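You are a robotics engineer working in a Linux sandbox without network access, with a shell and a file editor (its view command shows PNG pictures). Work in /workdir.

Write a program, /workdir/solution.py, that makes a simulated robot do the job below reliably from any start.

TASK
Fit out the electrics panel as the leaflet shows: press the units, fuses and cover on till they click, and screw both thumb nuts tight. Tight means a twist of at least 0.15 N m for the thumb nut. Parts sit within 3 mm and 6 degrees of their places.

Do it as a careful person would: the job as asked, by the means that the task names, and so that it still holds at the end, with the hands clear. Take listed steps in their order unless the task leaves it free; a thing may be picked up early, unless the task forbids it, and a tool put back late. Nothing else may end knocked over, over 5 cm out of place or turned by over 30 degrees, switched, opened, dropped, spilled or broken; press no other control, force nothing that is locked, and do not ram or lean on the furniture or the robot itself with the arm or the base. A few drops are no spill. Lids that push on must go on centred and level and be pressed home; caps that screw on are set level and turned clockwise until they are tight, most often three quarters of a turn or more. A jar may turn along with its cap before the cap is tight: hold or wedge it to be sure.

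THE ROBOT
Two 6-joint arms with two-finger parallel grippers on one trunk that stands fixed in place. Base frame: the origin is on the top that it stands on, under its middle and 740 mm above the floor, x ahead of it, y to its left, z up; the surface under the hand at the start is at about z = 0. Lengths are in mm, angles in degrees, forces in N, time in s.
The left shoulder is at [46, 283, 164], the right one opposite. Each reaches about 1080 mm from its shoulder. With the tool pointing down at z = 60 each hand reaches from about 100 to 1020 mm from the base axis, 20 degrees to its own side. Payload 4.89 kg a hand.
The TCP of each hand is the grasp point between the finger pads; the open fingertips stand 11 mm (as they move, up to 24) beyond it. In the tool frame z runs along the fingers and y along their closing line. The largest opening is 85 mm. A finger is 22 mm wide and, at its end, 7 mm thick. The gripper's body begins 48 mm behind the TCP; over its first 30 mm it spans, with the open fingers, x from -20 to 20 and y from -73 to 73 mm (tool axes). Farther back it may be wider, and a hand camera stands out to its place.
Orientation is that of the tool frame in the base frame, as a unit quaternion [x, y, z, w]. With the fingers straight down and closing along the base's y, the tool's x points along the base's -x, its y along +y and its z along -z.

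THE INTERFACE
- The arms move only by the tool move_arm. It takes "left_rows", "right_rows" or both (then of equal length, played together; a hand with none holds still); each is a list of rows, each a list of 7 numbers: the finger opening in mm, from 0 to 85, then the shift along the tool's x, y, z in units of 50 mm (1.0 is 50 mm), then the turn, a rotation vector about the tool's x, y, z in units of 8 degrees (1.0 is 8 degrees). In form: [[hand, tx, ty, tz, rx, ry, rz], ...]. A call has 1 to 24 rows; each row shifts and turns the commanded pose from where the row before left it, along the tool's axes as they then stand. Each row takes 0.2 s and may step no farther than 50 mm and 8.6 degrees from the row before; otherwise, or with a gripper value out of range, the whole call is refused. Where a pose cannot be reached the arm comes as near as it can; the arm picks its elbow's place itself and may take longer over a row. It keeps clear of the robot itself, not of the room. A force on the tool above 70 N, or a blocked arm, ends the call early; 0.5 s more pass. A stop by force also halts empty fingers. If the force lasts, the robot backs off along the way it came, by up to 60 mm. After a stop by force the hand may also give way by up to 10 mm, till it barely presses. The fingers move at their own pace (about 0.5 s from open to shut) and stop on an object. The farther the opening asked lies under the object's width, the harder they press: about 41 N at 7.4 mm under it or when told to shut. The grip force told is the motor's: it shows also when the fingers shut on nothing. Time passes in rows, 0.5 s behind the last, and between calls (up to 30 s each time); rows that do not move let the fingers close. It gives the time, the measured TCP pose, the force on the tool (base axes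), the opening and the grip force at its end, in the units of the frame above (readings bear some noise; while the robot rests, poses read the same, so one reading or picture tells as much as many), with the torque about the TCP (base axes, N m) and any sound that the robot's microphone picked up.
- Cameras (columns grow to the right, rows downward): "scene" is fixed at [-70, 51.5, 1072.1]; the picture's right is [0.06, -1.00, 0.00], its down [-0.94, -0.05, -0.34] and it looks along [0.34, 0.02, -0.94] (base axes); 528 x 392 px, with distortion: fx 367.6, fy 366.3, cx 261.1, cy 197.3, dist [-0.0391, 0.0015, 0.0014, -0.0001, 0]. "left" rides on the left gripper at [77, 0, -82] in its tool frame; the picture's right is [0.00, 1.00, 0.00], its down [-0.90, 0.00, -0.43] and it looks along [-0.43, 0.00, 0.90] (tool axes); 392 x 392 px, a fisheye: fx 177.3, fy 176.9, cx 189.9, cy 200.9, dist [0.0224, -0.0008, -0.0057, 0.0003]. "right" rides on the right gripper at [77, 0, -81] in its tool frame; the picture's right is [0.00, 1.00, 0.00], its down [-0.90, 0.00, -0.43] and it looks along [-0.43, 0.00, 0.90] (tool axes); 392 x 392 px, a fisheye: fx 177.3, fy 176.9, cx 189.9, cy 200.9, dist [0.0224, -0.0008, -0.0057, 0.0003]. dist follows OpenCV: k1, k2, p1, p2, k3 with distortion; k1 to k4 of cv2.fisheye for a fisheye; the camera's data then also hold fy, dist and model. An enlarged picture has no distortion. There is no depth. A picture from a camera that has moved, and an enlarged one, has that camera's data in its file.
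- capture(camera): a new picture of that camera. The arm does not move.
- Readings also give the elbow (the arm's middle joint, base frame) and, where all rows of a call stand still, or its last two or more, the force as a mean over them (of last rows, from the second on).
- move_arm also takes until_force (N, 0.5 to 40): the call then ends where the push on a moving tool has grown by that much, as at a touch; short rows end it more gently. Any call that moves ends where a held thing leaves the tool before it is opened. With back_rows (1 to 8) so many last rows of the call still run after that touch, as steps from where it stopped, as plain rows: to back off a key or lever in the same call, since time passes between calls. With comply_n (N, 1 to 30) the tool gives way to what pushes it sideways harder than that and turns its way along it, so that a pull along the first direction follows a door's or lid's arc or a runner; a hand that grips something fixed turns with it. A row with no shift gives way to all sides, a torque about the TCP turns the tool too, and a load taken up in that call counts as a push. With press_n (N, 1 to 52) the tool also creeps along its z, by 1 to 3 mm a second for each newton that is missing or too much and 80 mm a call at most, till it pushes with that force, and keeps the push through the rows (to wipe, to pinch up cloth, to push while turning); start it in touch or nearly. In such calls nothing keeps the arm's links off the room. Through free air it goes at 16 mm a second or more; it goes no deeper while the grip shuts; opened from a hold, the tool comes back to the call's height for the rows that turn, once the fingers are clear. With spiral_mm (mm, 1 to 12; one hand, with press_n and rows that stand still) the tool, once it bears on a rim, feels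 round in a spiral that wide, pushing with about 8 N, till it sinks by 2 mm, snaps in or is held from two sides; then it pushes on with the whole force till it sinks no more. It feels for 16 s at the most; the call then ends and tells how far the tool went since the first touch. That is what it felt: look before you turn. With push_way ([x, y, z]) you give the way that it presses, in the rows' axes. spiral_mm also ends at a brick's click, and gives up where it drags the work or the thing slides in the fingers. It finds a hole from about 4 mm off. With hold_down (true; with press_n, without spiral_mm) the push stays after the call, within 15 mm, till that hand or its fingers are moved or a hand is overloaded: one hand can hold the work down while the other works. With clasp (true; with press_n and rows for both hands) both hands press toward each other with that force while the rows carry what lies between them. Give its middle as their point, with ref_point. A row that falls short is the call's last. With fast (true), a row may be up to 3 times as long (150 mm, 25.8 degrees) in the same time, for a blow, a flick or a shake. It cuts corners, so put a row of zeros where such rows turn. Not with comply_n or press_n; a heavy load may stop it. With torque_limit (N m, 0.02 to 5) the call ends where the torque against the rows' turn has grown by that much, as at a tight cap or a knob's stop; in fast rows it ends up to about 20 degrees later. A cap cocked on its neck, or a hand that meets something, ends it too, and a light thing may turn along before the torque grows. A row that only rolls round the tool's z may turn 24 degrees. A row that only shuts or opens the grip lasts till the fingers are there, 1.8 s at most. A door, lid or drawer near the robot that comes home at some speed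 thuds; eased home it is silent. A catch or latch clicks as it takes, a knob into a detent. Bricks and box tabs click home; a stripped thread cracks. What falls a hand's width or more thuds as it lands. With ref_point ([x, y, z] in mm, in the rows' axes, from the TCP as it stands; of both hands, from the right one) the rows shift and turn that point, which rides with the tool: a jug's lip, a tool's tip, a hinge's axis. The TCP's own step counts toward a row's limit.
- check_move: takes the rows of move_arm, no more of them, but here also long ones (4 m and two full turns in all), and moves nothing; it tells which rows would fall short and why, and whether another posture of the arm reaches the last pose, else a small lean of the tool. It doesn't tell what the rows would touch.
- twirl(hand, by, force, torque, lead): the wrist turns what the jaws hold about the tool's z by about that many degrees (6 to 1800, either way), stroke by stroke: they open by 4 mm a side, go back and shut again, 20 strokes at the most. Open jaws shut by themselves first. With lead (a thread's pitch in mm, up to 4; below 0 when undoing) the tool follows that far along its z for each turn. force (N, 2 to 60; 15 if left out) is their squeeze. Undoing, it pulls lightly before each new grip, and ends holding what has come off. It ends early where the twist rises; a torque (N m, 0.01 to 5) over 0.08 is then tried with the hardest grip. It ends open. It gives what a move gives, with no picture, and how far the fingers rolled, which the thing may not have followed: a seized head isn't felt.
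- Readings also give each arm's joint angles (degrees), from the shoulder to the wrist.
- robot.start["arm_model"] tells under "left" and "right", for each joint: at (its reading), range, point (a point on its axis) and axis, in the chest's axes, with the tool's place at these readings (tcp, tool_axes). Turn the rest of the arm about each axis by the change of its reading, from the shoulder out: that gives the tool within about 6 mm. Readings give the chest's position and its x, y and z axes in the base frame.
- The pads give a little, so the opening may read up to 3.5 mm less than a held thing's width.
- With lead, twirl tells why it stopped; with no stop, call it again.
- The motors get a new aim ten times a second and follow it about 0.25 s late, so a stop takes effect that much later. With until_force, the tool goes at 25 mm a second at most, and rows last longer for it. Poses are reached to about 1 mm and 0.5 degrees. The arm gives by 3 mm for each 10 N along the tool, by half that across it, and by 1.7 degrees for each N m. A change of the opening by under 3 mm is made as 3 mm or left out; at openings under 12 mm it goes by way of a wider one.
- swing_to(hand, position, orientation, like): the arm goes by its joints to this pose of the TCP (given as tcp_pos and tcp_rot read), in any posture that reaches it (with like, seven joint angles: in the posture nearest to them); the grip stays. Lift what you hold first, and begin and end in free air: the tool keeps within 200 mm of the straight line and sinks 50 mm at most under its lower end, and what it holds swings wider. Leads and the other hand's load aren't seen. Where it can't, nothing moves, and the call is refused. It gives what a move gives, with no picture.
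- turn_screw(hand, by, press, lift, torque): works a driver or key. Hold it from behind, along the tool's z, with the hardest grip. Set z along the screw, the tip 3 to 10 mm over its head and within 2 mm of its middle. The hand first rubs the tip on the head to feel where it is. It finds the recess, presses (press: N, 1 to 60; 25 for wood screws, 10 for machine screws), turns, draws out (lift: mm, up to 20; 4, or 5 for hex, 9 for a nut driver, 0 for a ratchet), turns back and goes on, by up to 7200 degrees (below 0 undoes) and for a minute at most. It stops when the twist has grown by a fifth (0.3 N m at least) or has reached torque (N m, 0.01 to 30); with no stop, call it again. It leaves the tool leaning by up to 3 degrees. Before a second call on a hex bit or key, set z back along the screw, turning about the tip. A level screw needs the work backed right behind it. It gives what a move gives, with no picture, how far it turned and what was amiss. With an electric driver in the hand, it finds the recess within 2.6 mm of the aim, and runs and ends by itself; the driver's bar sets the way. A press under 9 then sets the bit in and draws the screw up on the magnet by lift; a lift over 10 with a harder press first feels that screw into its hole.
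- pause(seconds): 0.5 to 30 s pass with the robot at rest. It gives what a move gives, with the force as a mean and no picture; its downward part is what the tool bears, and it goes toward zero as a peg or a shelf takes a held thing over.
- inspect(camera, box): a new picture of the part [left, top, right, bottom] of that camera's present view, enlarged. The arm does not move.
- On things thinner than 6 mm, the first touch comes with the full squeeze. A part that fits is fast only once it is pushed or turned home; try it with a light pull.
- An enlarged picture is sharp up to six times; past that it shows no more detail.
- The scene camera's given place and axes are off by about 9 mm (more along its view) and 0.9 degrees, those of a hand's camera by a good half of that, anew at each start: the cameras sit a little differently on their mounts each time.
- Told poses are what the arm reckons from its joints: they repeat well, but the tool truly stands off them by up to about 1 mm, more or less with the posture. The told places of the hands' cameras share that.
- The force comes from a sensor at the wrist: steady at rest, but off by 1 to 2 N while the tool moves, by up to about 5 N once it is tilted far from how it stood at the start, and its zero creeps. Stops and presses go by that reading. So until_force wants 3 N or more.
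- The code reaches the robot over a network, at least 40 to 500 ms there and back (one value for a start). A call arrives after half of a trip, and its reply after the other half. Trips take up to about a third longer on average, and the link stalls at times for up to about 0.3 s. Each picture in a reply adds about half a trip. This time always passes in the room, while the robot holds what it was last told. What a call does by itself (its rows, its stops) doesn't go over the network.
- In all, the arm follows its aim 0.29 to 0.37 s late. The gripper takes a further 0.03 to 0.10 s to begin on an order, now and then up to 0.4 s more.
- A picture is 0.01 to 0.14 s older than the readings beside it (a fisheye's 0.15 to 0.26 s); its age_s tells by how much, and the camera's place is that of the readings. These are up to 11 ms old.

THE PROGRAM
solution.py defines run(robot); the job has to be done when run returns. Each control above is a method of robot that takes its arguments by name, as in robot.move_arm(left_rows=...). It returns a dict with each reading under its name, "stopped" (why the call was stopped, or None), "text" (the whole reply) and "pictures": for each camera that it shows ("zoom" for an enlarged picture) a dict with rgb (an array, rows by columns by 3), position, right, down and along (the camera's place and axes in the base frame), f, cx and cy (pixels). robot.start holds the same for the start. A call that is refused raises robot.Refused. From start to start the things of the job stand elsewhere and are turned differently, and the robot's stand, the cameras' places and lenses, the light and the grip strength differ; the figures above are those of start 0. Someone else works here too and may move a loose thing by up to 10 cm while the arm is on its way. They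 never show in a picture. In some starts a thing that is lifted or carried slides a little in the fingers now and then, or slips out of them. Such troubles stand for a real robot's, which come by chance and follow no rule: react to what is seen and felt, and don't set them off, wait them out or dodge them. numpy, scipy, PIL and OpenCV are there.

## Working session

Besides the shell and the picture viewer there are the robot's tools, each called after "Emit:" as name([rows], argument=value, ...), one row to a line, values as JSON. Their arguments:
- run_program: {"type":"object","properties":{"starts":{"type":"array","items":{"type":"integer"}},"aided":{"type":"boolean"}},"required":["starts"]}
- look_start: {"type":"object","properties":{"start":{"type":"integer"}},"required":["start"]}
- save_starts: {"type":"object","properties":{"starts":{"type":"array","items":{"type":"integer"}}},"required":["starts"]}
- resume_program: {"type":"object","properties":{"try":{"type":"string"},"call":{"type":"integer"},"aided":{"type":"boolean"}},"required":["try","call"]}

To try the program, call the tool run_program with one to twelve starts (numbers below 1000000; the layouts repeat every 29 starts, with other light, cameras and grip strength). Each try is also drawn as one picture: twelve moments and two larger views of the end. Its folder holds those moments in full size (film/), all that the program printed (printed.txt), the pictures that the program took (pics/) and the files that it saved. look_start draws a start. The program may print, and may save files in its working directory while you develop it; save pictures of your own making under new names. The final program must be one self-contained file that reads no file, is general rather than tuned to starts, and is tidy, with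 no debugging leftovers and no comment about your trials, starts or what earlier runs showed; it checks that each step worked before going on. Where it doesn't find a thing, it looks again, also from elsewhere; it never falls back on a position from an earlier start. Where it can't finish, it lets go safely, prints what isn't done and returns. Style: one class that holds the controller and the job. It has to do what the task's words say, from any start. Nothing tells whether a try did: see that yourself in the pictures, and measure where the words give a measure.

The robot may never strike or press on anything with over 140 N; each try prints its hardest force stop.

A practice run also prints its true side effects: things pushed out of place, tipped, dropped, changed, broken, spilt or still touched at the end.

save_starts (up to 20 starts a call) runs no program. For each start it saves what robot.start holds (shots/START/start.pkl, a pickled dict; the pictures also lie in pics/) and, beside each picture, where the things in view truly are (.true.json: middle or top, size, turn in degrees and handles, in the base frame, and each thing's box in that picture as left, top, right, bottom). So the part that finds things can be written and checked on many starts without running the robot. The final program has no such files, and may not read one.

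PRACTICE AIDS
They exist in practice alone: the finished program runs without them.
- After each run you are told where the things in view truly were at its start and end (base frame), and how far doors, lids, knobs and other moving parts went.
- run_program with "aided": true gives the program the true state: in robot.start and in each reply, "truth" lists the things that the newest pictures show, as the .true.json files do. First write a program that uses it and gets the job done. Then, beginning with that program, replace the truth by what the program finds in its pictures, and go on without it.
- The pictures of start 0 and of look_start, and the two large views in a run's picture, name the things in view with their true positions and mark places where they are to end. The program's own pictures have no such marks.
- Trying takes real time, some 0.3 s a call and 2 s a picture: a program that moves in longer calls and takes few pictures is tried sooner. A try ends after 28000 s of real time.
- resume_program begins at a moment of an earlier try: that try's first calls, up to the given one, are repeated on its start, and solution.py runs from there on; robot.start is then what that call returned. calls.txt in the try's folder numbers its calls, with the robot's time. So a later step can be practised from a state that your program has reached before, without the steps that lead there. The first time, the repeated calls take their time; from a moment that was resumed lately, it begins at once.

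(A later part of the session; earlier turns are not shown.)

```bash
cd /workdir/dev; cat src/o_hold.py
```

```text
    # ------------------------------------------------------------------------
    # Taking parts
    # ------------------------------------------------------------------------

    def examine(self, part):
        """Looks at a part and its neighbours from close by and from several sides, to find just how they lie."""
        point = part.pose[:3, 3]
        doubts = misses_at(part, point)
        group = [other for other in self.neighbours(part, 25) if not other.examined] + [part]
        for hand in self.hands_for(point)[::-1 if doubts == 2 else 1]:
            if self.on_panel(point, 0) and doubts != 1 and not part.entered:
                rounds = [[view] * len(group) for view in self.compare(part, self.first_views_of(part, hand, 4))]
            else:
                rounds = [[self.look(hand, one.pose[:3, 3], 1.15 * one.radius + 16) for one in group]
                          for _ in self.tour(hand, point, part.radius, part)]
            if len(rounds) > 1:
                break
        part.examined = False
        for one, views in zip(group, zip(*rounds)):
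            T, quality = None, 0.0
            for spread in (6, 12, 8):
                if quality < 0.8:
                    found = self.search(one, views, one.pose[:3, 3], spread, fine=True)
                    T, quality = max((T, quality), found, key=lambda fit: fit[1])
            self.note_exam(one, views, T, quality)
            if quality > (0.45 if doubts and one is part else 0.6):
                one.pose, one.examined = self.tidied(one, T, views), True
        if not part.examined:
            part.misses.append(point)
            self.lose(part, point)
            raise RuntimeError("it was not made out from close by")
        return hand

    def tidied(self, part, T, views):
        """Settles what outlines do not tell: the battery may face either way, a nut's boss may point up or down,
        the bar is alike on both sides, and an upright flasher hides its plug."""
        if self.faces_back(part, T, views):
            return T @ HALF_TURN
        if part.name == "thumb nut" and abs(T[2, 2]) > 0.7:
            flipped, upright = sorted([T, T @ pose(4 * Z, turn(X * 180))], key=lambda way: way[2, 2])
            _, boss = fit_edges(NUT_BOSS, flipped, views, (1, 0.7, 0.6, 0.5), 0.3, (0.4,) * 6)
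            return flipped if boss > 0.22 else upright
        if part.name == "clamp bar" and T[2, 2] < 0:
            return T @ pose(rotation=turn(Y * 180))
        if part.name == "flasher" and T[2, 2] > 0.9:
            return frame(T[:3, 3], T[:3, 2], part.pose[:3, 0])
        return T

    def faces_back(self, part, T, views):
        """Whether this is the battery and the views show its red terminal at the corner opposite to that at T."""
        if part.name != "battery":
            return False
        skin, red = part.shape.skin, COLOURS.index("red")
        places = np.array([apply(way, skin.points[skin.colours == red]) for way in (T, T @ HALF_TURN)])
        here, opposite = np.max([sample(evidence(view, self.cast[view.hand])[red], project(view, places)).mean(1)
                                 for view in views], 0)
        self.say("redness", here, opposite)
        return opposite > max(here, 0)

    def neighbours(self, part, gap):
        """The other loose parts that may lie within the gap of this one, the nearest first."""
        def apart(other):
            return separation(part.shape.solids, part.pose[None], placed(other.shape.solids, other.pose))[0]

        loose = [other for other in self.parts if other is not part and other.pose is not None and not other.fitted]
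        return sorted([other for other in loose if apart(other) < gap], key=apart)

    def lose(self, part, point):
        """Forgets where the part is, but for the point that it was last at."""
        if part.hand:
            self.held[part.hand] = None
        part.pose, part.hand, part.last_at = None, None, np.array([*point[:2], 15.0])

    def hands_for(self, point):
        """Both hands, first the one that is better placed to work at the point."""
        reaches = {hand: np.linalg.norm(point[:2] - ARM_BASE[:2] * [1, SIDE[hand]]) for hand in HANDS}
        return sorted(HANDS, key=lambda hand: reaches[hand] + 1000 * (reaches[hand] < 270))

    def arm_worth(self, hand, poses, solids, other=None):
        """How well the arm takes the tool to all these poses: less near joint ends and near things."""
        joints = [solve_arm(hand, T) for T in poses]
        if any(q is None for q in joints) or np.ptp(joints, axis=0).max() > 70:
            return -np.inf
        room = self.room(hand, joints, NO_BALLS, solids, other).min()
        spare = np.minimum(joints - JOINT_RANGE[:, 0], JOINT_RANGE[:, 1] - joints).min()
        return -np.inf if room < 8 or spare < 3 else min(room, 30) / 30 + min(spare, 25) / 50 - 1.5

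    def finger_room(self, part, hold, tools):
        """The gaps from the fingers, as they let go at these poses on the panel, to all that is fitted earlier."""
        earlier = itertools.takewhile(lambda other: other is not part, self.parts)
        solids = PANEL.solids + BOARD[:2] + [s for other in earlier for s in placed(other.shape.solids, other.seat)]
        return separation(fingers(hold.width + RELEASE, hold.width), tools, solids)

    def limit_bites(self, part):
        """Works out how deep the fingers may take the part from above and still have room at its place."""
        bites = np.arange(2, 34, 0.5)
        for hold in part.holds:
            top = part.shape.size[2] / 2 + tip_reach(hold.width)
            grasps = np.array([frame(Z * (top - bite), -Z, np.cross(hold.axis, -Z)) for bite in bites])
            free = np.array([self.finger_room(part, hold, part.seat @ turned @ grasps)
                             for turned in part.turns[:4]]) > 0.3
            free = free.all(0) if part.name == "thumb nut" else free.any(0)
            hold.deepest = bites[np.argmin(np.r_[free, False]) - 1] - 1.5 if free[0] else 0

    def seatings(self, part, hand, hold, grasp, slack=0.0):
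        """Yields the part's poses on the panel at which the hand can seat it when held like this, with their worths."""
        if can_fit_by(part, hold, grasp[None], slack)[0]:
            seats = part.seat @ np.array(part.turns)
            solids = self.obstacles(but=part, near=(apply(self.panel[hand], part.seat[:3, 3]), 400))
            for seat, gap in zip(seats, self.finger_room(part, hold, seats @ grasp)):
                T = self.panel[hand] @ seat @ grasp
                worth = self.arm_worth(hand, [T, moved(T, 60 * Z)], solids) if gap > 0.2 - slack / 2 else -np.inf
                if worth > -np.inf:
                    yield worth + min(gap, 3) / 4, seat

    def best_seating(self, part):
        """How the held part is best set on the panel; None if it cannot be."""
        options = self.seatings(part, part.hand, part.hold, inverse(part.in_hand), slack=3.0)
        return max(options, key=lambda option: option[0], default=(0, None))[1]

    def floors(self, solids, below=PANEL_TOP + 1):
        """The mat, the board and the panel as far as their tops are below a height, and the other solids."""
        flat = [np.ptp(s.corners[..., :2], axis=(0, 1)).min() > 175 and s.corners[..., 2].max() < below for s in solids]
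        return list(itertools.compress(solids, flat)), list(itertools.compress(solids, np.logical_not(flat)))

    def floors_under(self, part, solids):
        """The floors that the part rests on, set to the height at which it was seen to, and the other solids."""
        floors, others = self.floors(solids, min(apply(part.pose, part.shape.hull)[:, 2].min() + 5, PANEL_TOP + 1))
        gap = separation(part.shape.solids, part.pose[None], floors)[0]
        return placed(floors, pose(Z * gap * (abs(gap) < 3))), others

    def open_for(self, part, hold, grasps, floors, others):
        """For each grasp: the best opening to come with, what the room for it is worth, and the gap to the floor."""
        tools, openings = part.pose @ grasps, [w for w in hold.width + np.array([14, 9, 6]) if w <= 85]
        above = np.array([separation(fingers(w, hold.width), tools, floors) for w in openings])
        beside = np.array([np.minimum(separation(fingers(w, hold.width), tools, others) + 0.5,
                                      separation(gripper(w), grasps, part.shape.solids))
                           for w in openings]) * (above > 0.4)
        best = beside.max(0)
        worth = np.where(best > 1.5, 0.6 * np.log(best.clip(1, 6) / 6), -np.inf)
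        return np.array(openings)[beside.argmax(0)], worth, above[-1]

    def grasps_on(self, part, floors, others):
        """Yields grasps by the part's faces: those that it can be fitted by at once, and those to pass it on from."""
        down = -part.pose[2, :3]
        for hold in holds_of(part, unit(np.cross(Z, down) + 1e-6 * X), 6):
            if abs(hold.axis @ down) > (0.7 if hold.breadth else 0.45):
                continue
            steepest = unit(down - hold.axis * (hold.axis @ down))
            square = max([Z, -Z, np.cross(Z, hold.axis), np.cross(hold.axis, Z)], key=lambda way: way @ down)
            leans = [turn(hold.axis * angle) @ steepest for angle in (0, 12, -12, 25, -25)]
            for way in [square] + [way for way in leans if angle_between(way, square) > 7]:
                if angle_between(way, down) > 50:
                    continue
                g = grasps_of(part, hold, way, centred=angle_between(way, -Z) < 1 and not hold.breadth)
                worth = g.worth - angle_between(way, down) / 60 - min(angle_between(way, square), 30) / 40
                keep = np.flatnonzero(separation(gripper(hold.width), part.pose @ g.tools, floors) > 0.4)
                keep = keep[np.argsort(-worth[keep] - can_fit_by(part, hold, g.tools[keep]))[:70]]
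                if not len(keep):
                    continue
                openings, room, above = self.open_for(part, hold, g.tools[keep], floors, others)
                worth = worth[keep] + room - self.random.uniform(0, 0.4 * part.snags)
                onward = np.maximum(onward_worth(part, hold, g.tools[keep]), -3) - 1
                at_once = np.where(can_fit_by(part, hold, g.tools[keep]), worth, -np.inf)
                for direct, total in ((True, at_once), (False, worth + onward)):
                    for i in np.argsort(-total)[:4]:
                        yield Record(worth=total[i], hold=hold, grasp=g.tools[keep[i]], opening=openings[i],
                                     above=above[i], direct=direct)

    def plan_pick(self, part, hands):
        """Yields the grasps that a hand can come to, the best first."""
        solids, around = self.obstacles(but=part), self.obstacles(but=part, near=(part.pose[:3, 3], 220))
        floors, others = self.floors_under(part, around)
        close = [s for s in others if gaps(part.pose[:3, 3], [s]) < part.radius + 90]
        options = [Record(**{**vars(g), "worth": g.worth - 0.3 * rank, "hand": hand, "grasp": g.grasp @ flip})
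                   for g in self.grasps_on(part, floors, close) if g.worth > -np.inf
                   for rank, hand in enumerate(hands) for flip in (np.eye(4), HALF_TURN)]
        checked = []
        for option in sorted(options, key=lambda option: -option.worth):
            while checked and max(c.worth for c in checked) > option.worth:
                checked.sort(key=lambda c: c.worth)
                yield checked.pop()
            T = part.pose @ option.grasp
            line = np.array([backed(T, distance) for distance in (0, 25, 50, 90, 130)])
            option.worth += self.arm_worth(option.hand, [*line[::2], moved(T, 20 * Z)], solids)
            if option.worth > -np.inf:
                whole = gripper(option.opening)
                option.guard = separation(whole, line, GUARDED).min()
                spare = min(separation(whole[-3:], line, around).min() - 6, option.guard,
                            separation(whole, line[1:], others).min() - 2)
                seatings = self.seatings(part, option.hand, option.hold, option.grasp)
                if spare > 0 and (not option.direct or any(seatings)):
                    option.worth -= max(8 - spare, 0) / 12
                    checked.append(option)
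        yield from sorted(checked, key=lambda c: -c.worth)

    def ways_to_pick(self, part, hands):
        """The best few grasps. Poor ones are among them only when other things have failed."""
        good = itertools.takewhile(lambda plan: plan.worth > -7 - part.snags / 2, self.plan_pick(part, hands))
        return itertools.islice(good, 20)

    def would_free(self, part, other, T):
        """Whether the part could be taken if the other one, or it itself, lay at T or (for None) were gone."""
        place, other.pose = other.pose, T
        freed = any(self.ways_to_pick(part, HANDS)) or self.plan_raising(part) is not None
        other.pose = place
        return freed

    def in_reach(self, hand, T):
        """Asks the robot whether its own guard lets the tool go straight on to T."""
        step = inverse(self.aim[hand]) @ T
        row = np.r_[self.jaws[hand], step[:3, 3] / 50, turn_of(step) / 8].tolist()
        return "fall short" not in self.robot.check_move(**{hand + "_rows": [row]})["text"]

    def pick(self, part, seen_by, may_clear=True):
        """Picks the part up. If there is no way to, it picks up a neighbour that is in the way or drags the part."""
        barred, tries = -np.inf, 0
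        for plan in self.ways_to_pick(part, [seen_by, OTHER[seen_by]]):
            if plan.guard < barred + 1.5 or tries > 7:
                continue
            hand, T, tries = plan.hand, part.pose @ plan.grasp, tries + 1
            rise = 22 + tip_reach(plan.hold.width) - apply(inverse(plan.grasp), part.shape.hull)[:, 2].min()
            self.make_room(hand, T[:3, 3])
            line = [backed(T, distance) for distance in np.linspace(rise, max(rise, 130), 4)]
            joints = [solve_arm(hand, T) for T in line]
            if any(q is None for q in joints):
                continue
            rooms = self.room(hand, joints, hand_balls(plan.opening), self.obstacles(but=part))
            outside = line[np.argmax(rooms.clip(None, 12))]
            try:
                self.go(hand, outside, plan.opening)
            except RuntimeError:
                self.trouble()
                continue
            if self.in_reach(hand, T):
                return self.take(part, plan, line[0], outside)
            barred = min(plan.guard, 12)
        part.snags += 1
        if plan := self.plan_raising(part):
            return self.raise_up(part, plan)
        for other in self.neighbours(part, 60) if may_clear and part.snags % 3 else ():
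            if self.would_free(part, other, None):
                return self.pick(other, self.examine(other), may_clear=False)
        return self.drag(part, self.plan_drag(part))

    def take(self, part, plan, over, outside):
< truncated lines 248-344 >
... plan.hand, plan.tool, part.pose
        self.say("drag", hand, T[:3, 3], T[:3, 2] * 10, difference(plan.motions[-1] @ start, start))
        self.make_room(hand, T[:3, 3])
        self.go(hand, backed(moved(T, 12 * Z), 100), 0)
        self.slide(hand, backed(moved(T, 12 * Z), 10), step=25, exact=1.9)
        self.slide(hand, moved(T, 8 * Z), exact=1.9)
        self.lose(part, start[:3, 3])
        if self.feel(hand, moved(T, -6 * Z), 3, 1):
            touch, heavy = self.aim[hand], part.name == "battery"
            pressing = moved(touch, -(2.2 + heavy) * Z)
            forces = dict(until_force=30, press_n=20, push_way=(-T[2, :3]).tolist()) if heavy else dict(until_force=13)
            self.slide(hand, pressing)
            self.follow(hand, list(plan.motions @ pressing), **forces)
            part.pose, part.examined = self.tool(hand) @ inverse(touch) @ start, False
        self.tell(hand, plan.motions[-1] @ T, "dragged")
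        self.slide(hand, moved(self.tool(hand), 12 * Z), step=6)
        self.slide(hand, backed(self.aim[hand], 100), step=20)

    def uprisings(self, battery, around):
        """Ways for the battery that lies on its side to get up over its lower edge, as series of motions. Each comes
        with its worth, which is more for even ground on the way and for a firm stand at the end, or the tray."""
        start, body, shares = battery.pose, battery.shape.solids, np.linspace(0, 1, 19)
        edge = apply(start, battery.shape.size / 2 * [-np.sign(start[2, 0]), 0, -1])
        ground = [s for s in around if -4 < separation(body, start[None], [s])[0] < 130]
        upright = pose(edge) @ frame((0, 0, 0), Z, np.cross(start[:3, 1], Z)) @ pose(-apply(inverse(start), edge))
        swing, seat = turn_of(upright @ inverse(start)), self.panel["left"] @ battery.seat
        shifts = [ahead * unit(np.cross(Z, swing)) + aside * unit(swing * [1, 1, 0])
                  for ahead in range(-50, 101, 25) for aside in (0, 25, -25)]
        to_tray = (seat - upright)[:3, 3] * [1, 1, 0]
        for shift in shifts + [to_tray] * int(abs(start[:3, 1] @ seat[:3, 1]) > 0.97 and np.linalg.norm(to_tray) < 60):
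            motions = np.array([pose(edge + share * shift, turn(share * swing)) @ pose(-edge) for share in shares])
            lifts = np.zeros(len(shares))
            for _ in range(8):
                gap = separation(body, motions @ start, ground)
                motions[:, 2, 3] -= gap
                lifts -= gap
            motions[:, 2, 3] -= lifts[0]
            sole = apply(motions[-1] @ start, np.c_[outline(8) * [12, 35], np.full(8, -battery.shape.size[2] / 2)])
            wobble = 0 if shift is to_tray else min(np.abs(sole[:, 2] - heights(sole, ground)).max(), 20)
            bumps = np.abs(np.diff(lifts)).max() + np.abs(gap).max()
            yield -(bumps + 2 * wobble) / 10 - np.linalg.norm(shift) / 100, motions

    def terminal_grasps(self, battery, floors, others):
        """Yields the tool's poses at which the corners of the pads can take a terminal of the lying battery,
        each with that terminal's place and the angle between the fingers and the lid."""
        out, up = battery.pose[:3, 2], battery.pose[:3, 0] * np.sign(battery.pose[2, 0])
        for terminal, side, lean in itertools.product(battery.shape.solids[2:], (1, -1), (8, 25, 45)):
            point = apply(battery.pose, terminal.corners.mean((0, 1))) + 2.5 * out
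            for shallow in (0, 2.5, 5):
                T = frame(point + shallow * up, turn(np.cross(up, out) * lean) @ -up, side * out)
                T = T @ pose((6.3 * side, 0, 4.7 - tip_reach(13)))
                if separation(gripper(13), T[None], floors)[0] > -1:
                    stages = np.array([backed(moved(T, 5 * out), back) for back in (0, 40, 80)])
                    if separation(gripper(26), stages, others).min() > 2:
                        yield T, point, lean
                    break

    def plan_raising(self, battery):
        """A hand, and the poses by which it stands up the battery that lies on its side; None if there is no way.
        The terminal turns between the pads by as much as the hand lags behind."""
        if battery.name != "battery" or abs(battery.pose[2, 0]) < 0.65:
            return None
        solids, around = self.obstacles(but=battery), self.obstacles(but=battery, near=(battery.pose[:3, 3], 400))
        floors, others = self.floors_under(battery, around)
        grasps = list(self.terminal_grasps(battery, floors, others + GUARDED))
        ways = sorted(self.uprisings(battery, around), key=lambda way: -way[0])[:3] if grasps else []
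        back, best = battery.pose[:3, 1] * -np.sign(battery.pose[2, 0]), (-np.inf, None)
        for (worth, motions), (T, point, lean) in itertools.product(ways, grasps):
            for lag in range(0, 91 - lean, 20):
                lags = [pose(point, turn(back * angle)) @ pose(-point) for angle in np.linspace(0, lag, len(motions))]
                tools = (motions @ lags @ T)[:-2]
                stages = np.array([backed(T, 80), *tools[::4], moved(tools[-1], 40 * Z)])
                room = min(separation(gripper(26), stages[2:], others + GUARDED).min(), 15)
                for hand in HANDS if room > 2 else ():
                    total = min(self.arm_worth(hand, pair, solids) for pair in zip(stages, stages[1:]))
                    total += worth + room / 10 - (lean + lag) / 60 + self.random.normal(0, 0.1 * battery.snags)
                    if total > best[0]:
                        best = (total, Record(hand=hand, tools=tools, info=(total, worth, lean, lag, room, *difference(motions[-1] @ battery.pose, battery.pose)[:3])))
        return best[1]

    def raise_up(self, battery, plan):
        """On its side the battery is too wide for the fingers, so it is stood up by a terminal."""
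        hand, T, out = plan.hand, plan.tools[0], battery.pose[:3, 2]
        self.say("raise", hand, T[:3, 3], T[:3, 2] * 10, np.array(plan.info))
        self.make_room(hand, T[:3, 3])
        self.go(hand, backed(moved(T, 5 * out), 80), 26)
        self.slide(hand, backed(moved(T, 5 * out), 45), step=20, exact=1.9)
        self.feel(hand, moved(T, 5 * out), 4, 3)
        self.feel(hand, moved(self.aim[hand], -9 * out), 3, 1)
        self.tell(hand, T, "at terminal")
        self.lose(battery, battery.pose[:3, 3])
        if self.grip(hand, 0) > 8:
            self.tell(hand, T, "gripped")
            self.follow(hand, list(plan.tools @ inverse(T) @ self.aim[hand]), until_force=25)
            self.tell(hand, plan.tools[-1], "raised")
        self.grip(hand, 26)
        self.slide(hand, moved(self.tool(hand), 40 * Z), step=10)

    def close_on(self, hand, part, hold, T, opening, beyond):
        """Feels its way on to T, or a little beyond till it touches, and shuts the fingers on the part."""
        start, advance = self.aim[hand], tip_reach(hold.width) - tip_reach(opening)
        touched = self.feel(hand, backed(T, 3), step=5)
        if not touched:
            touched = self.feel(hand, backed(T, -beyond - (beyond > 0) * advance), step=1)
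        self.tell(hand, T, "close_on")
        if touched:
            self.slide(hand, backed(self.tool(hand), advance + 0.5))
        if (T[:3, 3] - self.tool(hand)[:3, 3]) @ T[:3, 2] > 3.5:
            self.slide(hand, start)
            raise RuntimeError("the fingers met something on the way")
        if not hold.width - 4 < self.grip(hand, hold.width - 12) < hold.width + 1.5:
            self.grip(hand, opening)
            self.slide(hand, start)
            raise RuntimeError("the fingers did not shut on it")
        in_hand = inverse(self.tool(hand)) @ part.pose
        if part.hand:
            self.held[part.hand] = None
        part.hand, part.hold, part.in_hand, self.held[hand] = hand, hold, self.between_pads(hold, in_hand), part

    def between_pads(self, hold, in_hand):
        """A part's pose in the tool frame once the pads have centred it and turned its faces to them."""
        R = in_hand[:3, :3]
        axis = R @ hold.axis if hold.breadth else unit(Y - R[:, 2] * R[1, 2])
        swing = unit(np.cross(axis, Y * np.sign(axis[1]))) * angle_between(axis, Y * np.sign(axis[1]))
        return pose(in_hand[:3, 3] * [1, 0, 1], turn(swing) @ R)

    def is_held(self, part):
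        return self.opening(part.hand) > max(self.jaws[part.hand] + 1.5, part.hold.width - 10)

    def measure_held(self, part):
        """Finds from the hand's own camera how the part sits between the pads."""
        hand = part.hand
        if not self.is_held(part):
            raise RuntimeError("it has slipped out of the fingers")
        self.rest(hand)
        view = self.look(hand, (self.tool(hand) @ part.in_hand)[:3, 3], min(1.1 * part.radius + 8, 75))
        T, borne = self.refit(part.shape, view.tool @ part.in_hand, view, 1.2, (1, 0.5, 1, 0.5, 2, 0.5))
        if borne < 0.5:
            slips = itertools.product((-9, -4.5, 0, 4.5, 9), [0], (-4, 0, 4, 8, 12), [0], (-24, -12, 0, 12, 24), [0])
            fits = [fit_edges(part.shape, view.tool @ nudged(part.in_hand, np.array(slip)), [view],
                              (2.5, 1.7, 1.2, 1, 0.7, 0.6),
                              0.05, (3, 0.5, 3, 0.5, 8, 0.5), view.tool[:3, :3]) for slip in slips]
            T, borne = max([(T, borne), *((slid, share - 0.08) for slid, share in fits)], key=lambda fit: fit[1])
        self.note("held", part, view, T, borne)
        if borne > 0.35:
            part.in_hand = inverse(view.tool) @ T

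    def measure_plug(self, part):
        """The round flasher hides its plug from the hand that holds it, so it is shown to the other hand's camera."""
        hand, other, side = part.hand, OTHER[part.hand], SIDE[part.hand]
        point = np.array([290, 60 * side, 310])
        bottom = apply(part.in_hand, -Z * (part.shape.size[2] - PLUG_LENGTH) / 2)
        way, toward_eye = (turn(Z * -135 * side) @ turn(Y * -rise) @ X for rise in (20, 65))
        self.park(other)
        views = []
        for roll in (-50, 0, 50):
            self.go(hand, frame(point, way, turn(way * roll) @ Z) @ pose(-bottom), exact=1.9)
            if not views:
                self.go(other, self.camera_at(other, point + 150 * toward_eye, -30 * side), 85, exact=1.9)
            view = self.look(other, apply(self.tool(hand), bottom / 1.5), 36)
            view.camera, view.screens = inverse(self.tool(hand)) @ view.camera, gripper(self.opening(hand))
            views.append(view)
        self.park(other)
        can = placed(part.shape.solids[:2], np.eye(4))
        T, _ = fit_edges(shape(can), part.in_hand, views, (2.5, 2, 1.5, 1, 0.8), 0.3, (2, 2, 2, 1, 1, 1))
        for view in views:
            view.screens = view.screens + placed(can, T)
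        fits = [fit_edges(shape(part.shape.solids[2:], step=1), T @ pose(rotation=turn(Z * angle)), views,
                          (1.2, 1, 0.8, 0.6, 0.5),
                          0.2, (0.2, 0.2, 0.2, 0.1, 0.1, 8)) for angle in range(0, 180, 10)]
        T, borne = max(fits, key=lambda fit: fit[1])
        self.note_plug(part, views, T, fits)
        if borne > 0.35:
            part.in_hand = frame(part.in_hand[:3, 3], part.in_hand[:3, 2], T[:3, 0])

    def plan_handover(self, part, least):
        """The other hand's grasp, and the part's pose at which both arms reach it well."""
        giver, taker, held_by = part.hand, OTHER[part.hand], inverse(part.in_hand)
        options = []
        for g in top_grasps(part, part.hold.axis):
            worth = g.worth + handover_worth(room_beside(part.hold, held_by[None], g)[0])
            for i in np.argsort(-worth)[:3]:
                for grasp in (g.tools[i], g.tools[i] @ HALF_TURN):
                    if worth[i] > least and any(self.seatings(part, taker, g.hold, grasp)):
                        options.append((worth[i], g.hold, grasp))
        for hold in holds_of(part, part.hold.axis, 2) if not options else ():
            for way in (Z, np.cross(Z, hold.axis), np.cross(hold.axis, Z)):
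                g = grasps_of(part, hold, way)
                worth = g.worth + handover_worth(room_beside(part.hold, held_by[None], g)[0])
                worth += onward_worth(part, hold, g.tools)
                options += [(worth.max(), hold, g.tools[worth.argmax()] @ flip) for flip in (np.eye(4), HALF_TURN)]
        solids, best = self.obstacles(), (-np.inf,)
        for worth, hold, grasp in sorted(options, key=lambda option: -option[0])[:6]:
            gap = separation(gripper(hold.width + 12), (part.in_hand @ grasp)[None], gripper(part.hold.width)[-4:])[0]
            if worth <= max(best[0], least - 1.5) or gap < 10:
                continue
            ways = {giver: held_by[:3, 2], taker: grasp[:3, 2]}
            across = unit(ways["right"] - ways["left"])
            for _ in range(120):
                down = ways["right"] + ways["left"] + self.random.normal(0, 0.35, 3)
                facing = frame((0, 0, 0), Y, -Z) @ inverse(frame((0, 0, 0), across, down))
                R = turn(self.random.normal(0, 14, 3)) @ facing[:3, :3]
                P = pose(self.random.uniform((190, -130, 130), (380, 130, 290)), R)
                A, B = P @ held_by, P @ grasp
                total = worth - P[2, 3] / 400 - 0.4 * self.on_panel(P[:3, 3], 25)
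                total += self.arm_worth(giver, [A, backed(A, 50)], solids)
                if total > best[0]:
                    total += self.arm_worth(taker, [B, backed(B, 60)], solids, solve_arm(giver, A))
                    if total > best[0] and min(separation(gripper(60), np.array([A, B]), solids)) > 25:
                        best = (total, hold, grasp, P)
        return best[1:]

    def hand_over(self, part, hold, grasp, P):
        giver, taker = part.hand, OTHER[part.hand]
        part.passes += 1
        if self.joints(taker)[0] < 100:
            self.park(taker)
        self.go(giver, P @ inverse(part.in_hand), exact=1.9)
        self.measure_held(part)
        part.pose, width = self.tool(giver) @ part.in_hand, part.hold.width
        opening, T = min(hold.width + 12, 85), part.pose @ grasp
        rise = 22 + tip_reach(hold.width) - apply(inverse(grasp), part.shape.hull)[:, 2].min()
        self.go(taker, backed(T, rise), opening, exact=1.9)
        view = self.look(taker, part.pose[:3, 3], 1.1 * part.radius + 14)
        view.screens += placed(gripper(self.opening(giver)), self.tool(giver))
        found, borne = self.refit(part.shape, part.pose, view, 1.5, (1, 1, 1, 0.3, 0.3, 0.3))
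        self.note("taker", part, view, found, borne)
        if borne > 0.35:
            part.pose = found
        T = part.pose @ grasp
        self.slide(taker, backed(T, rise - 16), exact=1.9)
        self.close_on(taker, part, hold, T, opening, 2.5 if part.name.endswith("fuse") else 0.0)
        self.grip(giver, width + 14)
        self.slide(giver, backed(self.aim[giver], 50), step=20)
        self.measure_held(part)
```

```bash
cd /workdir/dev; cat src/n_look.py src/p_fit.py
```

```text
    def vantages(self, hand, point, radius, count, part):
        """Tool poses from which the hand's camera sees a ball round the point from different sides."""
        options, choices = [], itertools.product(range(0, 360, 30), (0, -50, 50, -95, 95), (28, 12), (0, 80))
        for yaw, bearing, slant, farther in choices:
            way = turn(Z * (yaw + bearing)) @ turn(Y * -slant) @ Z
            T = self.camera_at(hand, point + (225 + radius / 2 + farther) * way, yaw)
            q = solve_arm(hand, T)
            if q is not None:
                aside = angle_between(-way, (T @ self.mount[hand])[:3, 2]) + radius / 3
                options.append((T, q, way, slant / 4 - farther / 10 - 2 * max(aside - 45, 0)))
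        if not options:
            return []
        poses, joints, ways, merits = (np.array(column) for column in zip(*options))
        merits += self.random.normal(0, 8 * misses_at(part, point), len(merits))
        merits[self.room(hand, joints, hand_balls(85), self.obstacles(), self.joints(OTHER[hand])) < 24] = -np.inf
        ring = point + np.c_[outline(6) * min(radius * 0.6, 25), np.full(6, 5)]
        tall = [s for s in self.obstacles(but=part) if s.corners[..., 2].max() > 60]
        chosen, last, spread = [], self.joints(hand), np.full(len(poses), 42.0)
        while len(chosen) < count:
            worth = merits + spread - np.abs((joints - last) * JOINT_SWING).max(1) / (30 if chosen else 60)
            best = worth.argmax()
            if worth[best] < -60:
                break
            eye = (poses[best] @ self.mount[hand])[:3, 3]
            merits[best] = -np.inf
            if np.mean(hidden(ring, eye, tall) | shaded(ring, eye, *self.arms_in_view(hand, joints[best]))) < 0.3:
                chosen.append(poses[best])
                last, spread = joints[best], np.minimum(spread, angle_between(ways, ways[best]))
        return chosen

    def tour(self, hand, point, radius, part):
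        """Takes the hand to up to three vantages of a ball round the point, and yields at each."""
        self.make_room(hand, point)
        for T in self.vantages(hand, point, radius, 3, part):
            try:
                self.go(hand, T, 85, exact=1.9)
            except RuntimeError:
                self.trouble()
                continue
            yield

    def survey(self):
        """Pictures of the whole table from above. Each further survey takes them from somewhat other places."""
        views, shift = [], self.random.uniform(-30, 30, 3) * bool(self.cast)
        for hand, place in STATIONS:
            under = np.array([*place, 0.0])
            self.make_room(hand, under)
            self.go(hand, self.camera_at(hand, under + 400 * Z + shift, 0), 85, exact=1.9)
            views += [self.look(hand, under + [30, aside, 0], 175) for aside in (-135, 135)]
        return views

    def panel_views(self, hand, panel):
        """Pairs of pictures of the panel, with the hand turned differently for each."""
        self.make_room(hand, panel[:3, 3])
        pairs = []
        for yaw, ahead, aside in ((-75, -25, 120), (-15, -70, -50), (25, -70, 40), (95, -5, -120)):
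            place = apply(panel, (ahead, -aside * SIDE[hand], 300))
            self.go(hand, self.camera_at(hand, place, -yaw * SIDE[hand]), 85, exact=1.9)
            pairs.append([self.look(hand, apply(panel, spot), 95) for spot in PANEL_SPOTS])
        return pairs

    def compare(self, part, earlier):
        """Takes some of the first views again, to see what has come since and is not another part."""
        views, others = [], [other for other in self.parts if other is not part and other.pose is not None]
        for before in earlier:
            hand = before.hand
            self.make_room(hand, before.tool[:3, 3])
            if np.abs(difference(before.tool, self.tool(hand))).max() > 2:
                self.go(hand, before.tool, 85, exact=1.0)
            views.append(changes(self.look(hand, *before.ball), before, self.cast[hand], others))
        return views

    def first_views_of(self, part, hand, count):
        """Of the hand's first views, so many that show the part's place best, in the order in which they were taken."""
        point = part.pose[:3, 3]
        tall = self.obstacles(but=part, near=(point, 200))
        views = [view for view in self.first_views if view.hand == hand and in_picture(view, project(view, point), 25)
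                 and not hidden(point[None] + 5 * Z, view.camera[:3, 3], tall + view.screens)[0]]
        ranks = np.argsort([np.linalg.norm(view.ball[0] - point) + view.ball[1] for view in views])
        return [views[i] for i in sorted(ranks[:count])]

    def on_panel(self, point, margin):
        return gaps(point * [1, 1, 0] + Z * (PANEL_TOP - 5), placed(BOARD[:1], self.panel["right"])) < margin

    def sights(self, views, point, radius, blur, solids=(), size=96):
        """The sights of the point in those views that show it."""
        views = [view for view in views if in_picture(view, project(view, point), -radius * view.f / 900)]
        sights = [sight(view, self.cast[view.hand], point, radius, blur, solids, size) for view in views]
        return [s for s in sights if s.shown > 0.15]

    def find_fixture(self, model, views, middle, spread, solids):
        """Where a big thing that stands level is, within the spread (x, y, yaw) of the middle."""
        point = middle + model.hull.mean(0)
        sights = self.sights(views, point, max(spread) + max(model.size) / 2 + 30, 5, solids, 144)
        poses = np.array([pose(middle + [x, y, 0], turn(Z * yaw))
                          for x, y, yaw in self.random.uniform(-1, 1, (500, 3)) * spread])
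        scale = coverage(model.skin, poses, sights)[1].mean() * np.mean([s.shown for s in sights] or 0) + 1000

        def merit(some):
            astray = (np.abs(np.c_[some[:, :2, 3] - middle[:2], turn_of(some)[:, 2]]) - spread).clip(0).sum(1)
            return coverage(model.skin, some,
                            sights)[0] / scale + 2 * likeness(model.sketch, some, sights) - astray / 10

        poses, merits = climb(merit, poses, (16, 16, 0, 0, 0, 3), (24, 16, 10, 8, 6, 4, 4, 3, 3), self.random)
        return poses[0], merits[0]

    def calibrate(self, hand, panel, pairs):
        """Finds from the pairs of views how the hand's camera truly sits, and the panel as this arm reckons it."""
        seen = []
        for views in pairs:
            sights = [s for view, spot in zip(views, PANEL_SPOTS)
                      for s in self.sights([view], apply(panel, spot), 105, 1.5, size=144)]
            poses = jittered(panel[None].repeat(300, 0), (8, 8, 8, 0.2, 0.2, 1.5), self.random)
            poses, _ = climb(lambda some: coverage(PANEL.skin, some, sights)[0], poses, (2.5, 2.5, 4, 0.3, 0.3, 0.8),
                             (12, 8, 6, 4, 4, 3, 3, 3), self.random)
            T, borne = fit_edges(PANEL, poses[0], views, (2.5, 2, 1.5, 1, 1, 0.8), play=0.05, slack=(30,) * 6)
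            if borne > 0.4:
                seen.append((views[0].tool, inverse(views[0].camera) @ T))
        if len(seen) < 3:
            raise RuntimeError(f"the {hand} camera did not make out the panel")

        def unpack(x):
            return nudged(self.told_mount[hand], x[:6]), pose((x[6], x[7], 0), turn(Z * x[8]))

        def misses(x):
            mount, T = unpack(x)
            of_panel = [difference(tool @ mount @ there, T) / ([0.6] * 3 + [0.12] * 3) for tool, there in seen]
            of_pads = [(apply(mount @ there, tips) - tips).ravel() / 0.15 for there in pads]
            return np.concatenate([*of_panel, x[:6] / ([8] * 3 + [0.7] * 3), *of_pads])

        pads, tips = [], np.array([[0, 30, 10], [0, -30, 10]])
        x = least_squares(misses, np.r_[np.zeros(6), panel[:2, 3], turn_of(panel)[2]]).x
        self.mount[hand] = unpack(x)[0]
        for opening in (66, 50):
            self.grip(hand, opening)
            self.rest(hand)
            view = self.look(hand, self.tool(hand)[:3, 3], 48)
            view.screens = []
            T, borne = self.refit(pad_shape(self.opening(hand)), view.tool, view, 1.2, (2, 2, 2, 0.3, 0.3, 0.3))
            self.say("pads", hand, round(borne, 2), difference(inverse(view.tool) @ T, np.eye(4)))
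            if borne > 0.5:
                pads.append(inverse(view.camera) @ T)
        self.mount[hand], self.panel[hand] = unpack(least_squares(misses, x).x)

    def refit(self, model, T, view, reach, slack):
        """Fits a shape that is nearly at T to one view. The slack is along the axes of the tool that took it."""
        shifts = np.vstack([np.zeros(2), outline(6) * 1.4 * reach]) @ view.camera[:3, :2].T
        fits = [fit_edges(model, T, [view], reach * np.array([1.4, 1, 0.8, 0.6, 0.5]), 0.05, slack, view.tool[:3, :3],
                          moved(T, shift))
                for shift in shifts]
        return max(fits, key=lambda fit: fit[1] - 0.004 * np.sum((difference(fit[0], T)[:3] / max(slack[:3])) ** 2))

    def settled(self, model, poses, ground):
        """The poses raised or lowered till the shape rests on the ground."""
        points = model.hull[::len(model.hull) // 60 + 1] @ poses[:, :3, :3].transpose(0, 2, 1) + poses[:, None, :3, 3]
        result = poses.copy()
        result[:, 2, 3] -= (points[..., 2] - heights(points, ground)).min(1)
        return result

    def guesses(self, point, spread, count):
        """Ways in which a part may lie near the point: mostly on one of its faces, else leaning."""
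        faces = turn([0 * X, 0 * X, 180 * X, 90 * X, -90 * X, 90 * Y, -90 * Y])
        leans = self.random.normal(0, 25, (count, 3)) * (self.random.random((count, 1)) < 0.6)
        poses = np.tile(pose(point), (count, 1, 1))
        poses[:, :3, :3] = (turn(Z * self.random.uniform(0, 360, (count, 1))) @ turn(leans)
                            @ faces[self.random.integers(len(faces), size=count)])
        poses[:, :2, 3] += self.random.normal(0, spread / 2, (count, 2))
        return poses

    def search(self, part, views, point, spread, fine):
        """The pose near the point that best explains the views, and how well it does (0 to 1)."""
        model, radius = part.shape, part.radius
        solids = self.obstacles(but=part, near=(point, 250))
        ground = [s for s in solids if gaps(point, [s]) < radius + spread + 10
                  and s.corners[..., 2].max() < point[2] + radius]
        screens = [s for s in solids if COLOURS.index(s.colour) not in GROUND]
        sights = self.sights(views, point, 1.25 * radius + spread + 5, radius / 14, screens)
        if not sights:
            return None, 0.0
        scale, allowance = len(sights) * np.prod(model.size) ** (2 / 3), 0.0 if views[0].fresh is None else 0.18
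        homes = [self.panel[views[0].hand] @ T for T in [part.home, part.seat if part.entered else None]
                 if T is not None]
        homes = [T for T in homes if np.linalg.norm(T[:3, 3] - point) < radius]

        def sunk(T):
            at_home = any(np.linalg.norm((T - home)[:3, 3]) < 6 for home in homes)
            return 0.0 if at_home else np.mean(gaps(apply(T, model.skin.points), screens) < -3 * fine)

        def merit(poses):
            hovering = np.abs(poses[:, 2, 3] - self.settled(model, poses, ground)[:, 2, 3])
            for T in homes:
                hovering = np.minimum(hovering, np.linalg.norm(poses[:, :3, 3] - T[:3, 3], axis=1))
            return (coverage(model.skin, poses, sights)[0] / scale + 1.5 * likeness(model.sketch, poses, sights)
                    - 0.2 * np.log1p((hovering / (4 + radius / 8)) ** 2))

        poses = np.array([*self.settled(model, self.guesses(point, spread, 700), ground), *homes * 3])
        step = radius / 10 + spread / 5
        poses, _ = climb(merit, poses, (step, step, step, 14, 14, 14), (70, 50, 40, 30, 24, 20, 16, 16), self.random)
        if not fine:
            colour = np.divide(*coverage(model.skin, poses[:1], sights))[0]
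            quality = 0.6 * colour + likeness(model.sketch, poses[:1], sights)[0]
            return poses[0], quality - 1.5 * sunk(poses[0]) + allowance
        views = [Record(**{**vars(view), "screens": view.screens + self.screens(part, point)}) for view in views]
        reaches = np.array([3, 2.2, 1.6, 1.2, 1, 0.8]) * np.clip(radius / 25, 0.6, 1.4)
        fits = [fit_edges(model, T, views, reaches) for T in distinct(part, poses)[:5] + homes]
        poses, borne = map(np.array, zip(*fits))
        best = np.argmax(borne + 0.3 * merit(poses))
        colour = np.divide(*coverage(model.skin, poses, sights))[best]
        quality = min(borne[best] + 0.5 * colour, 2.4 * borne[best], 0.8 + 2 * colour)
        return poses[best], quality - 2 * sunk(poses[best]) + allowance

    def in_work_area(self, points):
        """Which points lie on the mat and within the robot's reach, not behind the basket or the leaflet."""
        x, y, _ = apply(inverse(self.panel["right"]), points).T
        return (points[:, 0] > 20) & (y > -540) & (y < 560) & (x < np.where(np.abs(y) < 140, 185, 330))

    def resting_places(self, part, view, pixels, solids):
        """Where the part's middle is if it shows at these pixels and rests on something."""
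        clearance = np.sort(part.shape.size)[:2].mean() / 2
        points = np.array([rays_to_height(view, pixels, height + clearance) for height in range(130, -1, -2)])
        low = [s for s in solids if s.corners[..., 2].max() < 130]
        grounded = heights(points, low) >= points[..., 2] - clearance - 0.1
        return points[grounded.argmax(0), np.arange(len(pixels))]

    def blobs(self, part, views):
        """Places where the views show a sharply bounded patch of the part's size and colour, the clearest first.
        White counts a little for every part, since glare may make it look so."""
        skin, solids, size = part.shape.skin, self.obstacles(but=part), np.sort(part.shape.size)
        areas = np.bincount(skin.colours, np.linalg.norm(skin.facing, axis=1))
        weights = {COLOURS[i]: 0.3 if COLOURS[i] == "dark" and area < areas.max() else 1.0
                   for i, area in enumerate(areas) if area > 0.2 * areas.sum()}
        found = []
        for view, (colour, weight) in itertools.product(views, {"light": 0.3, **weights}.items()):
            eye = view.camera[:3, 3]
            masks = [s for s in solids[len(ROOM):] if alike(s.colour, colour) and view.fresh is None]
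            masks += view.screens + STAND + self.fixtures["basket"] + self.fixtures["leaflet"]
            shown = evidence(view, self.cast[view.hand])[COLOURS.index(colour)].clip(0) * ~silhouette(view, masks)
            sigma = np.sqrt(size[1] * size[2]) / 3 * view.f / eye[2]
            response = cv2.GaussianBlur(shown, (0, 0), sigma) - cv2.GaussianBlur(shown, (0, 0), 2 * sigma)
            peaks = np.argwhere((response > 0.04) & (response == cv2.dilate(response, np.ones((9, 9)))))
            response *= weight * (sigma * cv2.GaussianBlur(sharpness(view, 0.07), (0, 0), sigma)).clip(0.3, 1)
            points = self.resting_places(part, view, peaks[:, ::-1], solids)
            fine = self.in_work_area(points) & ~shaded(points, eye, *view.arms)
            fine &= ~hidden(points, eye, self.fixtures["basket"] + self.fixtures["leaflet"], 3.0)
            found += zip(response[tuple(peaks[fine].T)], points[fine])
        places = []
        for _, point in sorted(found, key=lambda blob: -blob[0]):
            if all(np.linalg.norm(point - other) > 0.7 * part.radius + 4 for other in places):
                places.append(point)
        return places

    def spot(self, part, views):
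        """Finds roughly how the part lies, if the views show it."""
        best = 0.3
        for rank, point in enumerate(self.blobs(part, views)[:24]):
            if rank > 5 and best > 0.5:
                break
            T, quality = self.search(part, views, point, 3 + part.radius / 4, fine=False)
            if quality > 0.18 and views[0].fresh is not None:
                closer, borne = self.search(part, views, T[:3, 3], 6, fine=True)
                T, quality = closer if borne > 0.45 else T, (quality + 2 * max(borne, 0)) / 3
            if T is not None:
                quality -= 0.2 * misses_at(part, T[:3, 3]) + 0.05 * np.log1p(rank)
            if quality > best:
                best, part.pose, part.examined = quality, T, False
        self.note_spot(part, best)

    def spot_parts(self, views):
        """Looks for the missing parts, the large ones first so that nothing small is seen in them."""
        for part in sorted(self.parts, key=lambda part: -np.sort(part.shape.size)[1:].prod()):
            if part.pose is None:
                self.spot(part, views)

    def place_fixtures(self, views, panel):
        """Enters the panel with its board, and the leaflet and the basket that stand by it."""
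        solids = placed(STRUCTURE, panel)
        leaflet, _ = self.find_fixture(LEAFLET_FOOT, views, apply(panel, (186, 10, 0)), (36, 70, 9), solids)
        basket, _ = self.find_fixture(BASKET, views, apply(panel, (0, 530, 0)), (120, 60, 6), solids)
        self.fixtures.update(room=placed(ROOM, panel) + STAND, unseen=[], panel=solids,
                             leaflet=placed(LEAFLET, leaflet), basket=placed(BASKET.solids, basket))

    def explore(self):
        """Finds the panel and what stands round it, calibrates both cameras on it, and finds the parts."""
        views = self.survey()
        self.cast = {hand: colour_cast([view for view in views if view.hand == hand]) for hand in HANDS}
        panel, quality = self.find_fixture(PLATE, views, np.array([340.0, -20, 0]), (110, 220, 20), STAND)
        self.say("plate", panel[:2, 3], round(quality, 2))
        if quality < 0.8:
            raise RuntimeError("the panel was not found")
        self.place_fixtures(views, panel)
        self.first_views = list(views)
        for hand in ("right", "left"):
            pairs = self.panel_views(hand, panel)
            self.calibrate(hand, panel, pairs)
            self.first_views += sum(pairs, [])
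        for view in self.first_views:
            view.camera = view.tool @ self.mount[view.hand]
        self.place_fixtures(views, between(self.panel["left"], self.panel["right"], 0.5))
        self.keep(views)
        self.spot_parts(views)
        for view in self.first_views:
            view.tones.clear()

    def look_round(self):
        """Finds afresh all that is loose."""
        views = self.survey()
        self.place_fixtures(views, between(self.panel["left"], self.panel["right"], 0.5))
        self.say("leaflet", self.fixtures["leaflet"][0].corners.reshape(-1, 3).min(0))
        for part in self.parts:
            if not part.fitted:
                part.pose = None
        self.spot_parts(views)

    def find_again(self, part):
        """Looks for a part round where it was last, and if that fails all over the table. One that has been carried
        may lie on the dark panel, where it is best seen as a change. The battery may have pushed things as it fell."""
        point, part.last_at, seat = part.last_at, None, self.panel["right"] @ part.seat
        if part.entered and misses_at(part, seat[:3, 3]) < 2:
            part.pose = seat
        elif part.name == "battery" and part.picks:
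            self.look_round()
        if part.pose is None and point is not None:
            hand = self.hands_for(point)[0]
            if part.picks and self.on_panel(point, 70):
                of_panel = [view for view in self.first_views[2 * len(STATIONS):] if view.hand == hand]
                self.spot(part, self.compare(part, of_panel))
            if part.pose is None:
                self.spot_parts([self.look(hand, point, 150) for _ in self.tour(hand, point, 150, part)])
        if part.pose is None and part.snags % 3 != 2:
            self.spot(part, self.compare(part, self.first_views))
        if part.pose is None:
            self.look_round()
        if part.pose is None:
            raise RuntimeError("it is nowhere to be seen")

    # ------------------------------------------------------------------------
    # Fitting parts
    # ------------------------------------------------------------------------

    def bring(self, part):
        """Brings the held part just over its place. Returns the pose at which it will sit."""
        hand, panel, seat = part.hand, self.panel[part.hand], self.best_seating(part)
        if seat is None:
            raise RuntimeError("it cannot be fitted as it is held")
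        self.make_room(hand, (panel @ seat)[:3, 3])
        T = panel @ seat @ inverse(part.in_hand)
        over = part.depth + 6
        self.go(hand, moved(T, Z * (over + (110 if part.name == "battery" else 30))))
        self.slide(hand, moved(T, Z * over), step=15, exact=1.9)
        self.measure_held(part)
        return self.measure_panel(part, seat) @ seat

    def measure_panel(self, part, seat):
        """Finds the panel afresh from the picture of the place under the held part."""
        hand, panel = part.hand, self.panel[part.hand]
        view = self.look(hand, apply(panel, seat[:3, 3] + Z * (part.depth - part.shape.size[2] / 2)), 60)
        view.screens += placed(part.shape.solids, view.tool @ part.in_hand)
        view.screens += self.solids_of(other for other in self.parts if other.fitted)
        T, borne = fit_edges(PANEL, panel, [view], (2.5, 2, 1.5, 1, 0.8, 0.6), 0.05, (1, 1, 0.7, 0.2, 0.2, 0.3))
        self.note_panel(view, seat, T, borne)
        return T if borne > 0.35 else panel

    def align(self, part, goal):
        """Shifts the hand till the underside of the held part is just where it is at the goal."""
        hand, foot = part.hand, -Z * part.shape.size[2] / 2
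        for attempt in range(6):
            miss = apply(goal, foot) - apply(self.tool(hand) @ part.in_hand, foot)
            self.say("miss", miss)
            if np.linalg.norm(miss * [1, 1, 0.3]) < 0.3 + 0.07 * attempt:
                return
            self.follow(hand, [moved(self.aim[hand], miss * (0.8 if attempt else 1))])

    def press(self, hand, force, spiral=None):
        """Presses straight down, feeling round for a hole if a spiral is given."""
        options = {"spiral_mm": spiral} if spiral else {}
        self.follow(hand, [self.aim[hand]] * (2 if spiral else 12), press_n=force,
                    push_way=(-self.aim[hand][2, :3]).tolist(), **options)

    def insert(self, part):
        """Puts the held part in its place and makes it fast."""
        hand, seat = part.hand, self.bring(part)
        T, over = seat @ inverse(part.in_hand), Z * (part.depth + 2.5)
        self.slide(hand, moved(T, over))
        self.align(part, moved(seat, over))
        start, self.clicked = self.aim[hand], False

        def sunk():
            return part.depth - (self.tool(hand)[2, 3] - T[2, 3])

        self.feel(hand, moved(start, -over - 2 * Z), 4, 1)
        self.tell(hand, T, "felt")
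        if part.clicks or sunk() < part.depth - 2:
            self.press(hand, 30 if part.clicks else 10, spiral=3 + 2 * (part.snags > 0))
            self.tell(hand, T, "pressed")
        if part.clicks and not self.clicked and sunk() > 3:
            self.press(hand, 45)
            self.tell(hand, T, "pressed hard")
        entered = self.clicked if part.clicks else sunk() > (6 if part.name == "thumb nut" else part.depth - 6)
        if not entered:
            self.slide(hand, self.tool(hand))
            stuck = self.feel(hand, moved(self.aim[hand], 5 * Z), 8, 1)
            self.tell(hand, T, "pulled")
            if not stuck or not part.clicks:
                self.slide(hand, moved(self.aim[hand], over + 10 * Z), step=5)
                raise RuntimeError("it did not go in")
        part.entered = True
        if part.name == "thumb nut":
            part.worked_from = hand, pose((*self.tool(hand)[:2, 3], T[2, 3]), T[:3, :3])
            seat = moved(seat, Z)
            self.screw(hand, RUN_DOWN)
        self.let_go(part)
        if part.clicks and not self.clicked:
            self.press_home(hand, part, seat)
        if not (self.clicked and part.clicks or self.sits(hand, part, seat)):
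            raise RuntimeError("it does not sit right")
        part.pose, part.fitted = seat, True

    def screw(self, hand, angle):
        """Turns the nut between the fingers clockwise by the angle, or till it is tight.
        Tells whether it is, and how far the fingers rolled."""
        rolled = 0.0
        for _ in range(5):
            reading = self.call("twirl", hand=hand, by=min(angle - rolled, 1800), torque=TIGHT, lead=1.0)
            self.tell(hand, self.aim[hand], "twirl")
            self.take_aim(hand)
            rolled += abs(reading["fingers rolled"])
            if reading["stopped"] or angle - rolled < 60:
                break
        return "twist" in str(reading["stopped"]), rolled

    def tighten(self, nut, other):
        """Goes back to a nut that was run down its stud, and screws it tight. If that may have moved the bar,
        the other nut has to be tried again."""
        hand, T = nut.worked_from
        self.make_room(hand, T[:3, 3])
        self.go(hand, moved(T, 45 * Z), nut.holds[0].width + 14)
        self.slide(hand, moved(T, 16 * Z), step=15, exact=1.9)
        self.feel(hand, moved(T, 0.5 * Z), 6, 3)
        self.tell(hand, T, "at nut")
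        tight, rolled = self.screw(hand, 3000)
        other.tight &= rolled < 60
        self.tell(hand, T, "tightened")
        self.grip(hand, nut.holds[0].width + 14)
        self.slide(hand, moved(self.aim[hand], 40 * Z), step=15)
        nut.tight = tight and self.sits(hand, nut, nut.pose)
        if not nut.tight:
            raise RuntimeError("the nut did not get tight")

    def press_home(self, hand, part, seat):
        """Presses with the shut fingertips on a part that stands in its place."""
        self.grip(hand, 0)
        T = pose(seat[:3, 3] + Z * (part.shape.size[2] / 2 + tip_reach(0)), self.aim[hand][:3, :3])
        self.slide(hand, moved(T, Z * (part.depth + 4)), exact=1.9)
        self.feel(hand, moved(T, -2 * Z), 4, 1)
        self.press(hand, 45)
        self.tell(hand, T, "pressed home")
        self.slide(hand, moved(self.aim[hand], 45 * Z), step=15)
        self.grip(hand, 60)

    def sits(self, hand, part, seat):
        """Whether the picture from the hand above it shows the part at its seat."""
        self.rest(hand)
        view = self.look(hand, seat[:3, 3], min(1.1 * part.radius + 10, 90))
        view.screens += self.solids_of(other for other in self.parts if other.fitted and other is not part)
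        T, borne = self.refit(part.shape, seat, view, 1.4, (1, 1, 2, 0.5, 0.5, 1))
        part.pose = seat
        self.note("sits", part, view, T, borne)
        close = np.linalg.norm(difference(T, seat)[:3] * [1, 1, 0.55]) < 2.6
        return borne > 0.3 and close and not self.faces_back(part, T, [view])

    def is_home(self, part, hand):
        """Whether the part, as the hand has just examined it, sits in its place; a nut may be higher on its stud."""
        misses = np.array([difference(part.pose, self.panel[hand] @ part.seat @ turned) for turned in part.turns])
        if part.name == "thumb nut":
            return np.linalg.norm(misses[0, :2]) < 2.5 and abs(misses[0, 2]) < 9
        square = part.name == "flasher" or np.linalg.norm(misses[:, 3:], axis=1).min() < 5
        return square and np.linalg.norm(misses[0, :3]) < 2.6

    def let_go(self, part):
        hand = part.hand
        part.pose, part.examined = self.tool(hand) @ part.in_hand, False
        rise = 14 + tip_reach(0) - apply(part.in_hand, part.shape.hull)[:, 2].min()
        self.grip(hand, part.hold.width + RELEASE + 0.5)
        part.hand = self.held[hand] = None
        self.slide(hand, backed(self.tool(hand), rise), step=15)

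    def put_down(self, part):
        """Lays the held part on a free spot, where it can be taken afresh."""
        hand, grasp, solids = part.hand, inverse(part.in_hand), self.obstacles()
        faces = [Z, -Z, *(way for hold in holds_of(part, part.hold.axis, 2) for way in (hold.axis, -hold.axis))]
        under = max(faces, key=lambda way: way @ grasp[:3, 2])
        under = under if angle_between(under, grasp[:3, 2]) < 45 else grasp[:3, 2]
        level = frame((0, 0, 0), under, np.roll(under, 1) + 0.1)
        floors, others = self.floors(solids, BOARD_TOP + 1)
        best = (-np.inf, None)
        for _ in range(400):
            place = apply(self.panel[hand], self.random.uniform((-230, -330, 0), (130, 330, 0)))
            ring = heights(place + np.c_[outline(8) * (part.radius + 22), np.zeros(8)], floors)
            worth = self.spot_worth(part, place + Z * ring[0], solids) - np.ptp(ring)
            if worth > best[0] and place[0] > 150:
                P = pointing_down(place, self.random.uniform(0, 360)) @ inverse(level)
                P = moved(P, Z * (ring[0] - apply(P, part.shape.hull)[:, 2].min()))
                room = separation(part.shape.solids + placed(gripper(part.hold.width + 10), grasp), P[None], others)[0]
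                worth += self.arm_worth(hand, [P @ grasp, moved(P @ grasp, 60 * Z)], solids) + min(room - 25, 0) / 15
                if worth > best[0] and room > 8:
                    best = (worth, P @ grasp)
        if best[1] is None:
            raise RuntimeError("there is no room to put it down")
        T = best[1]
        self.make_room(hand, T[:3, 3])
        self.go(hand, moved(T, 45 * Z))
        self.slide(hand, moved(T, 18 * Z), step=15)
        self.feel(hand, moved(T, -4 * Z), 4, 1.5)
        self.let_go(part)
```

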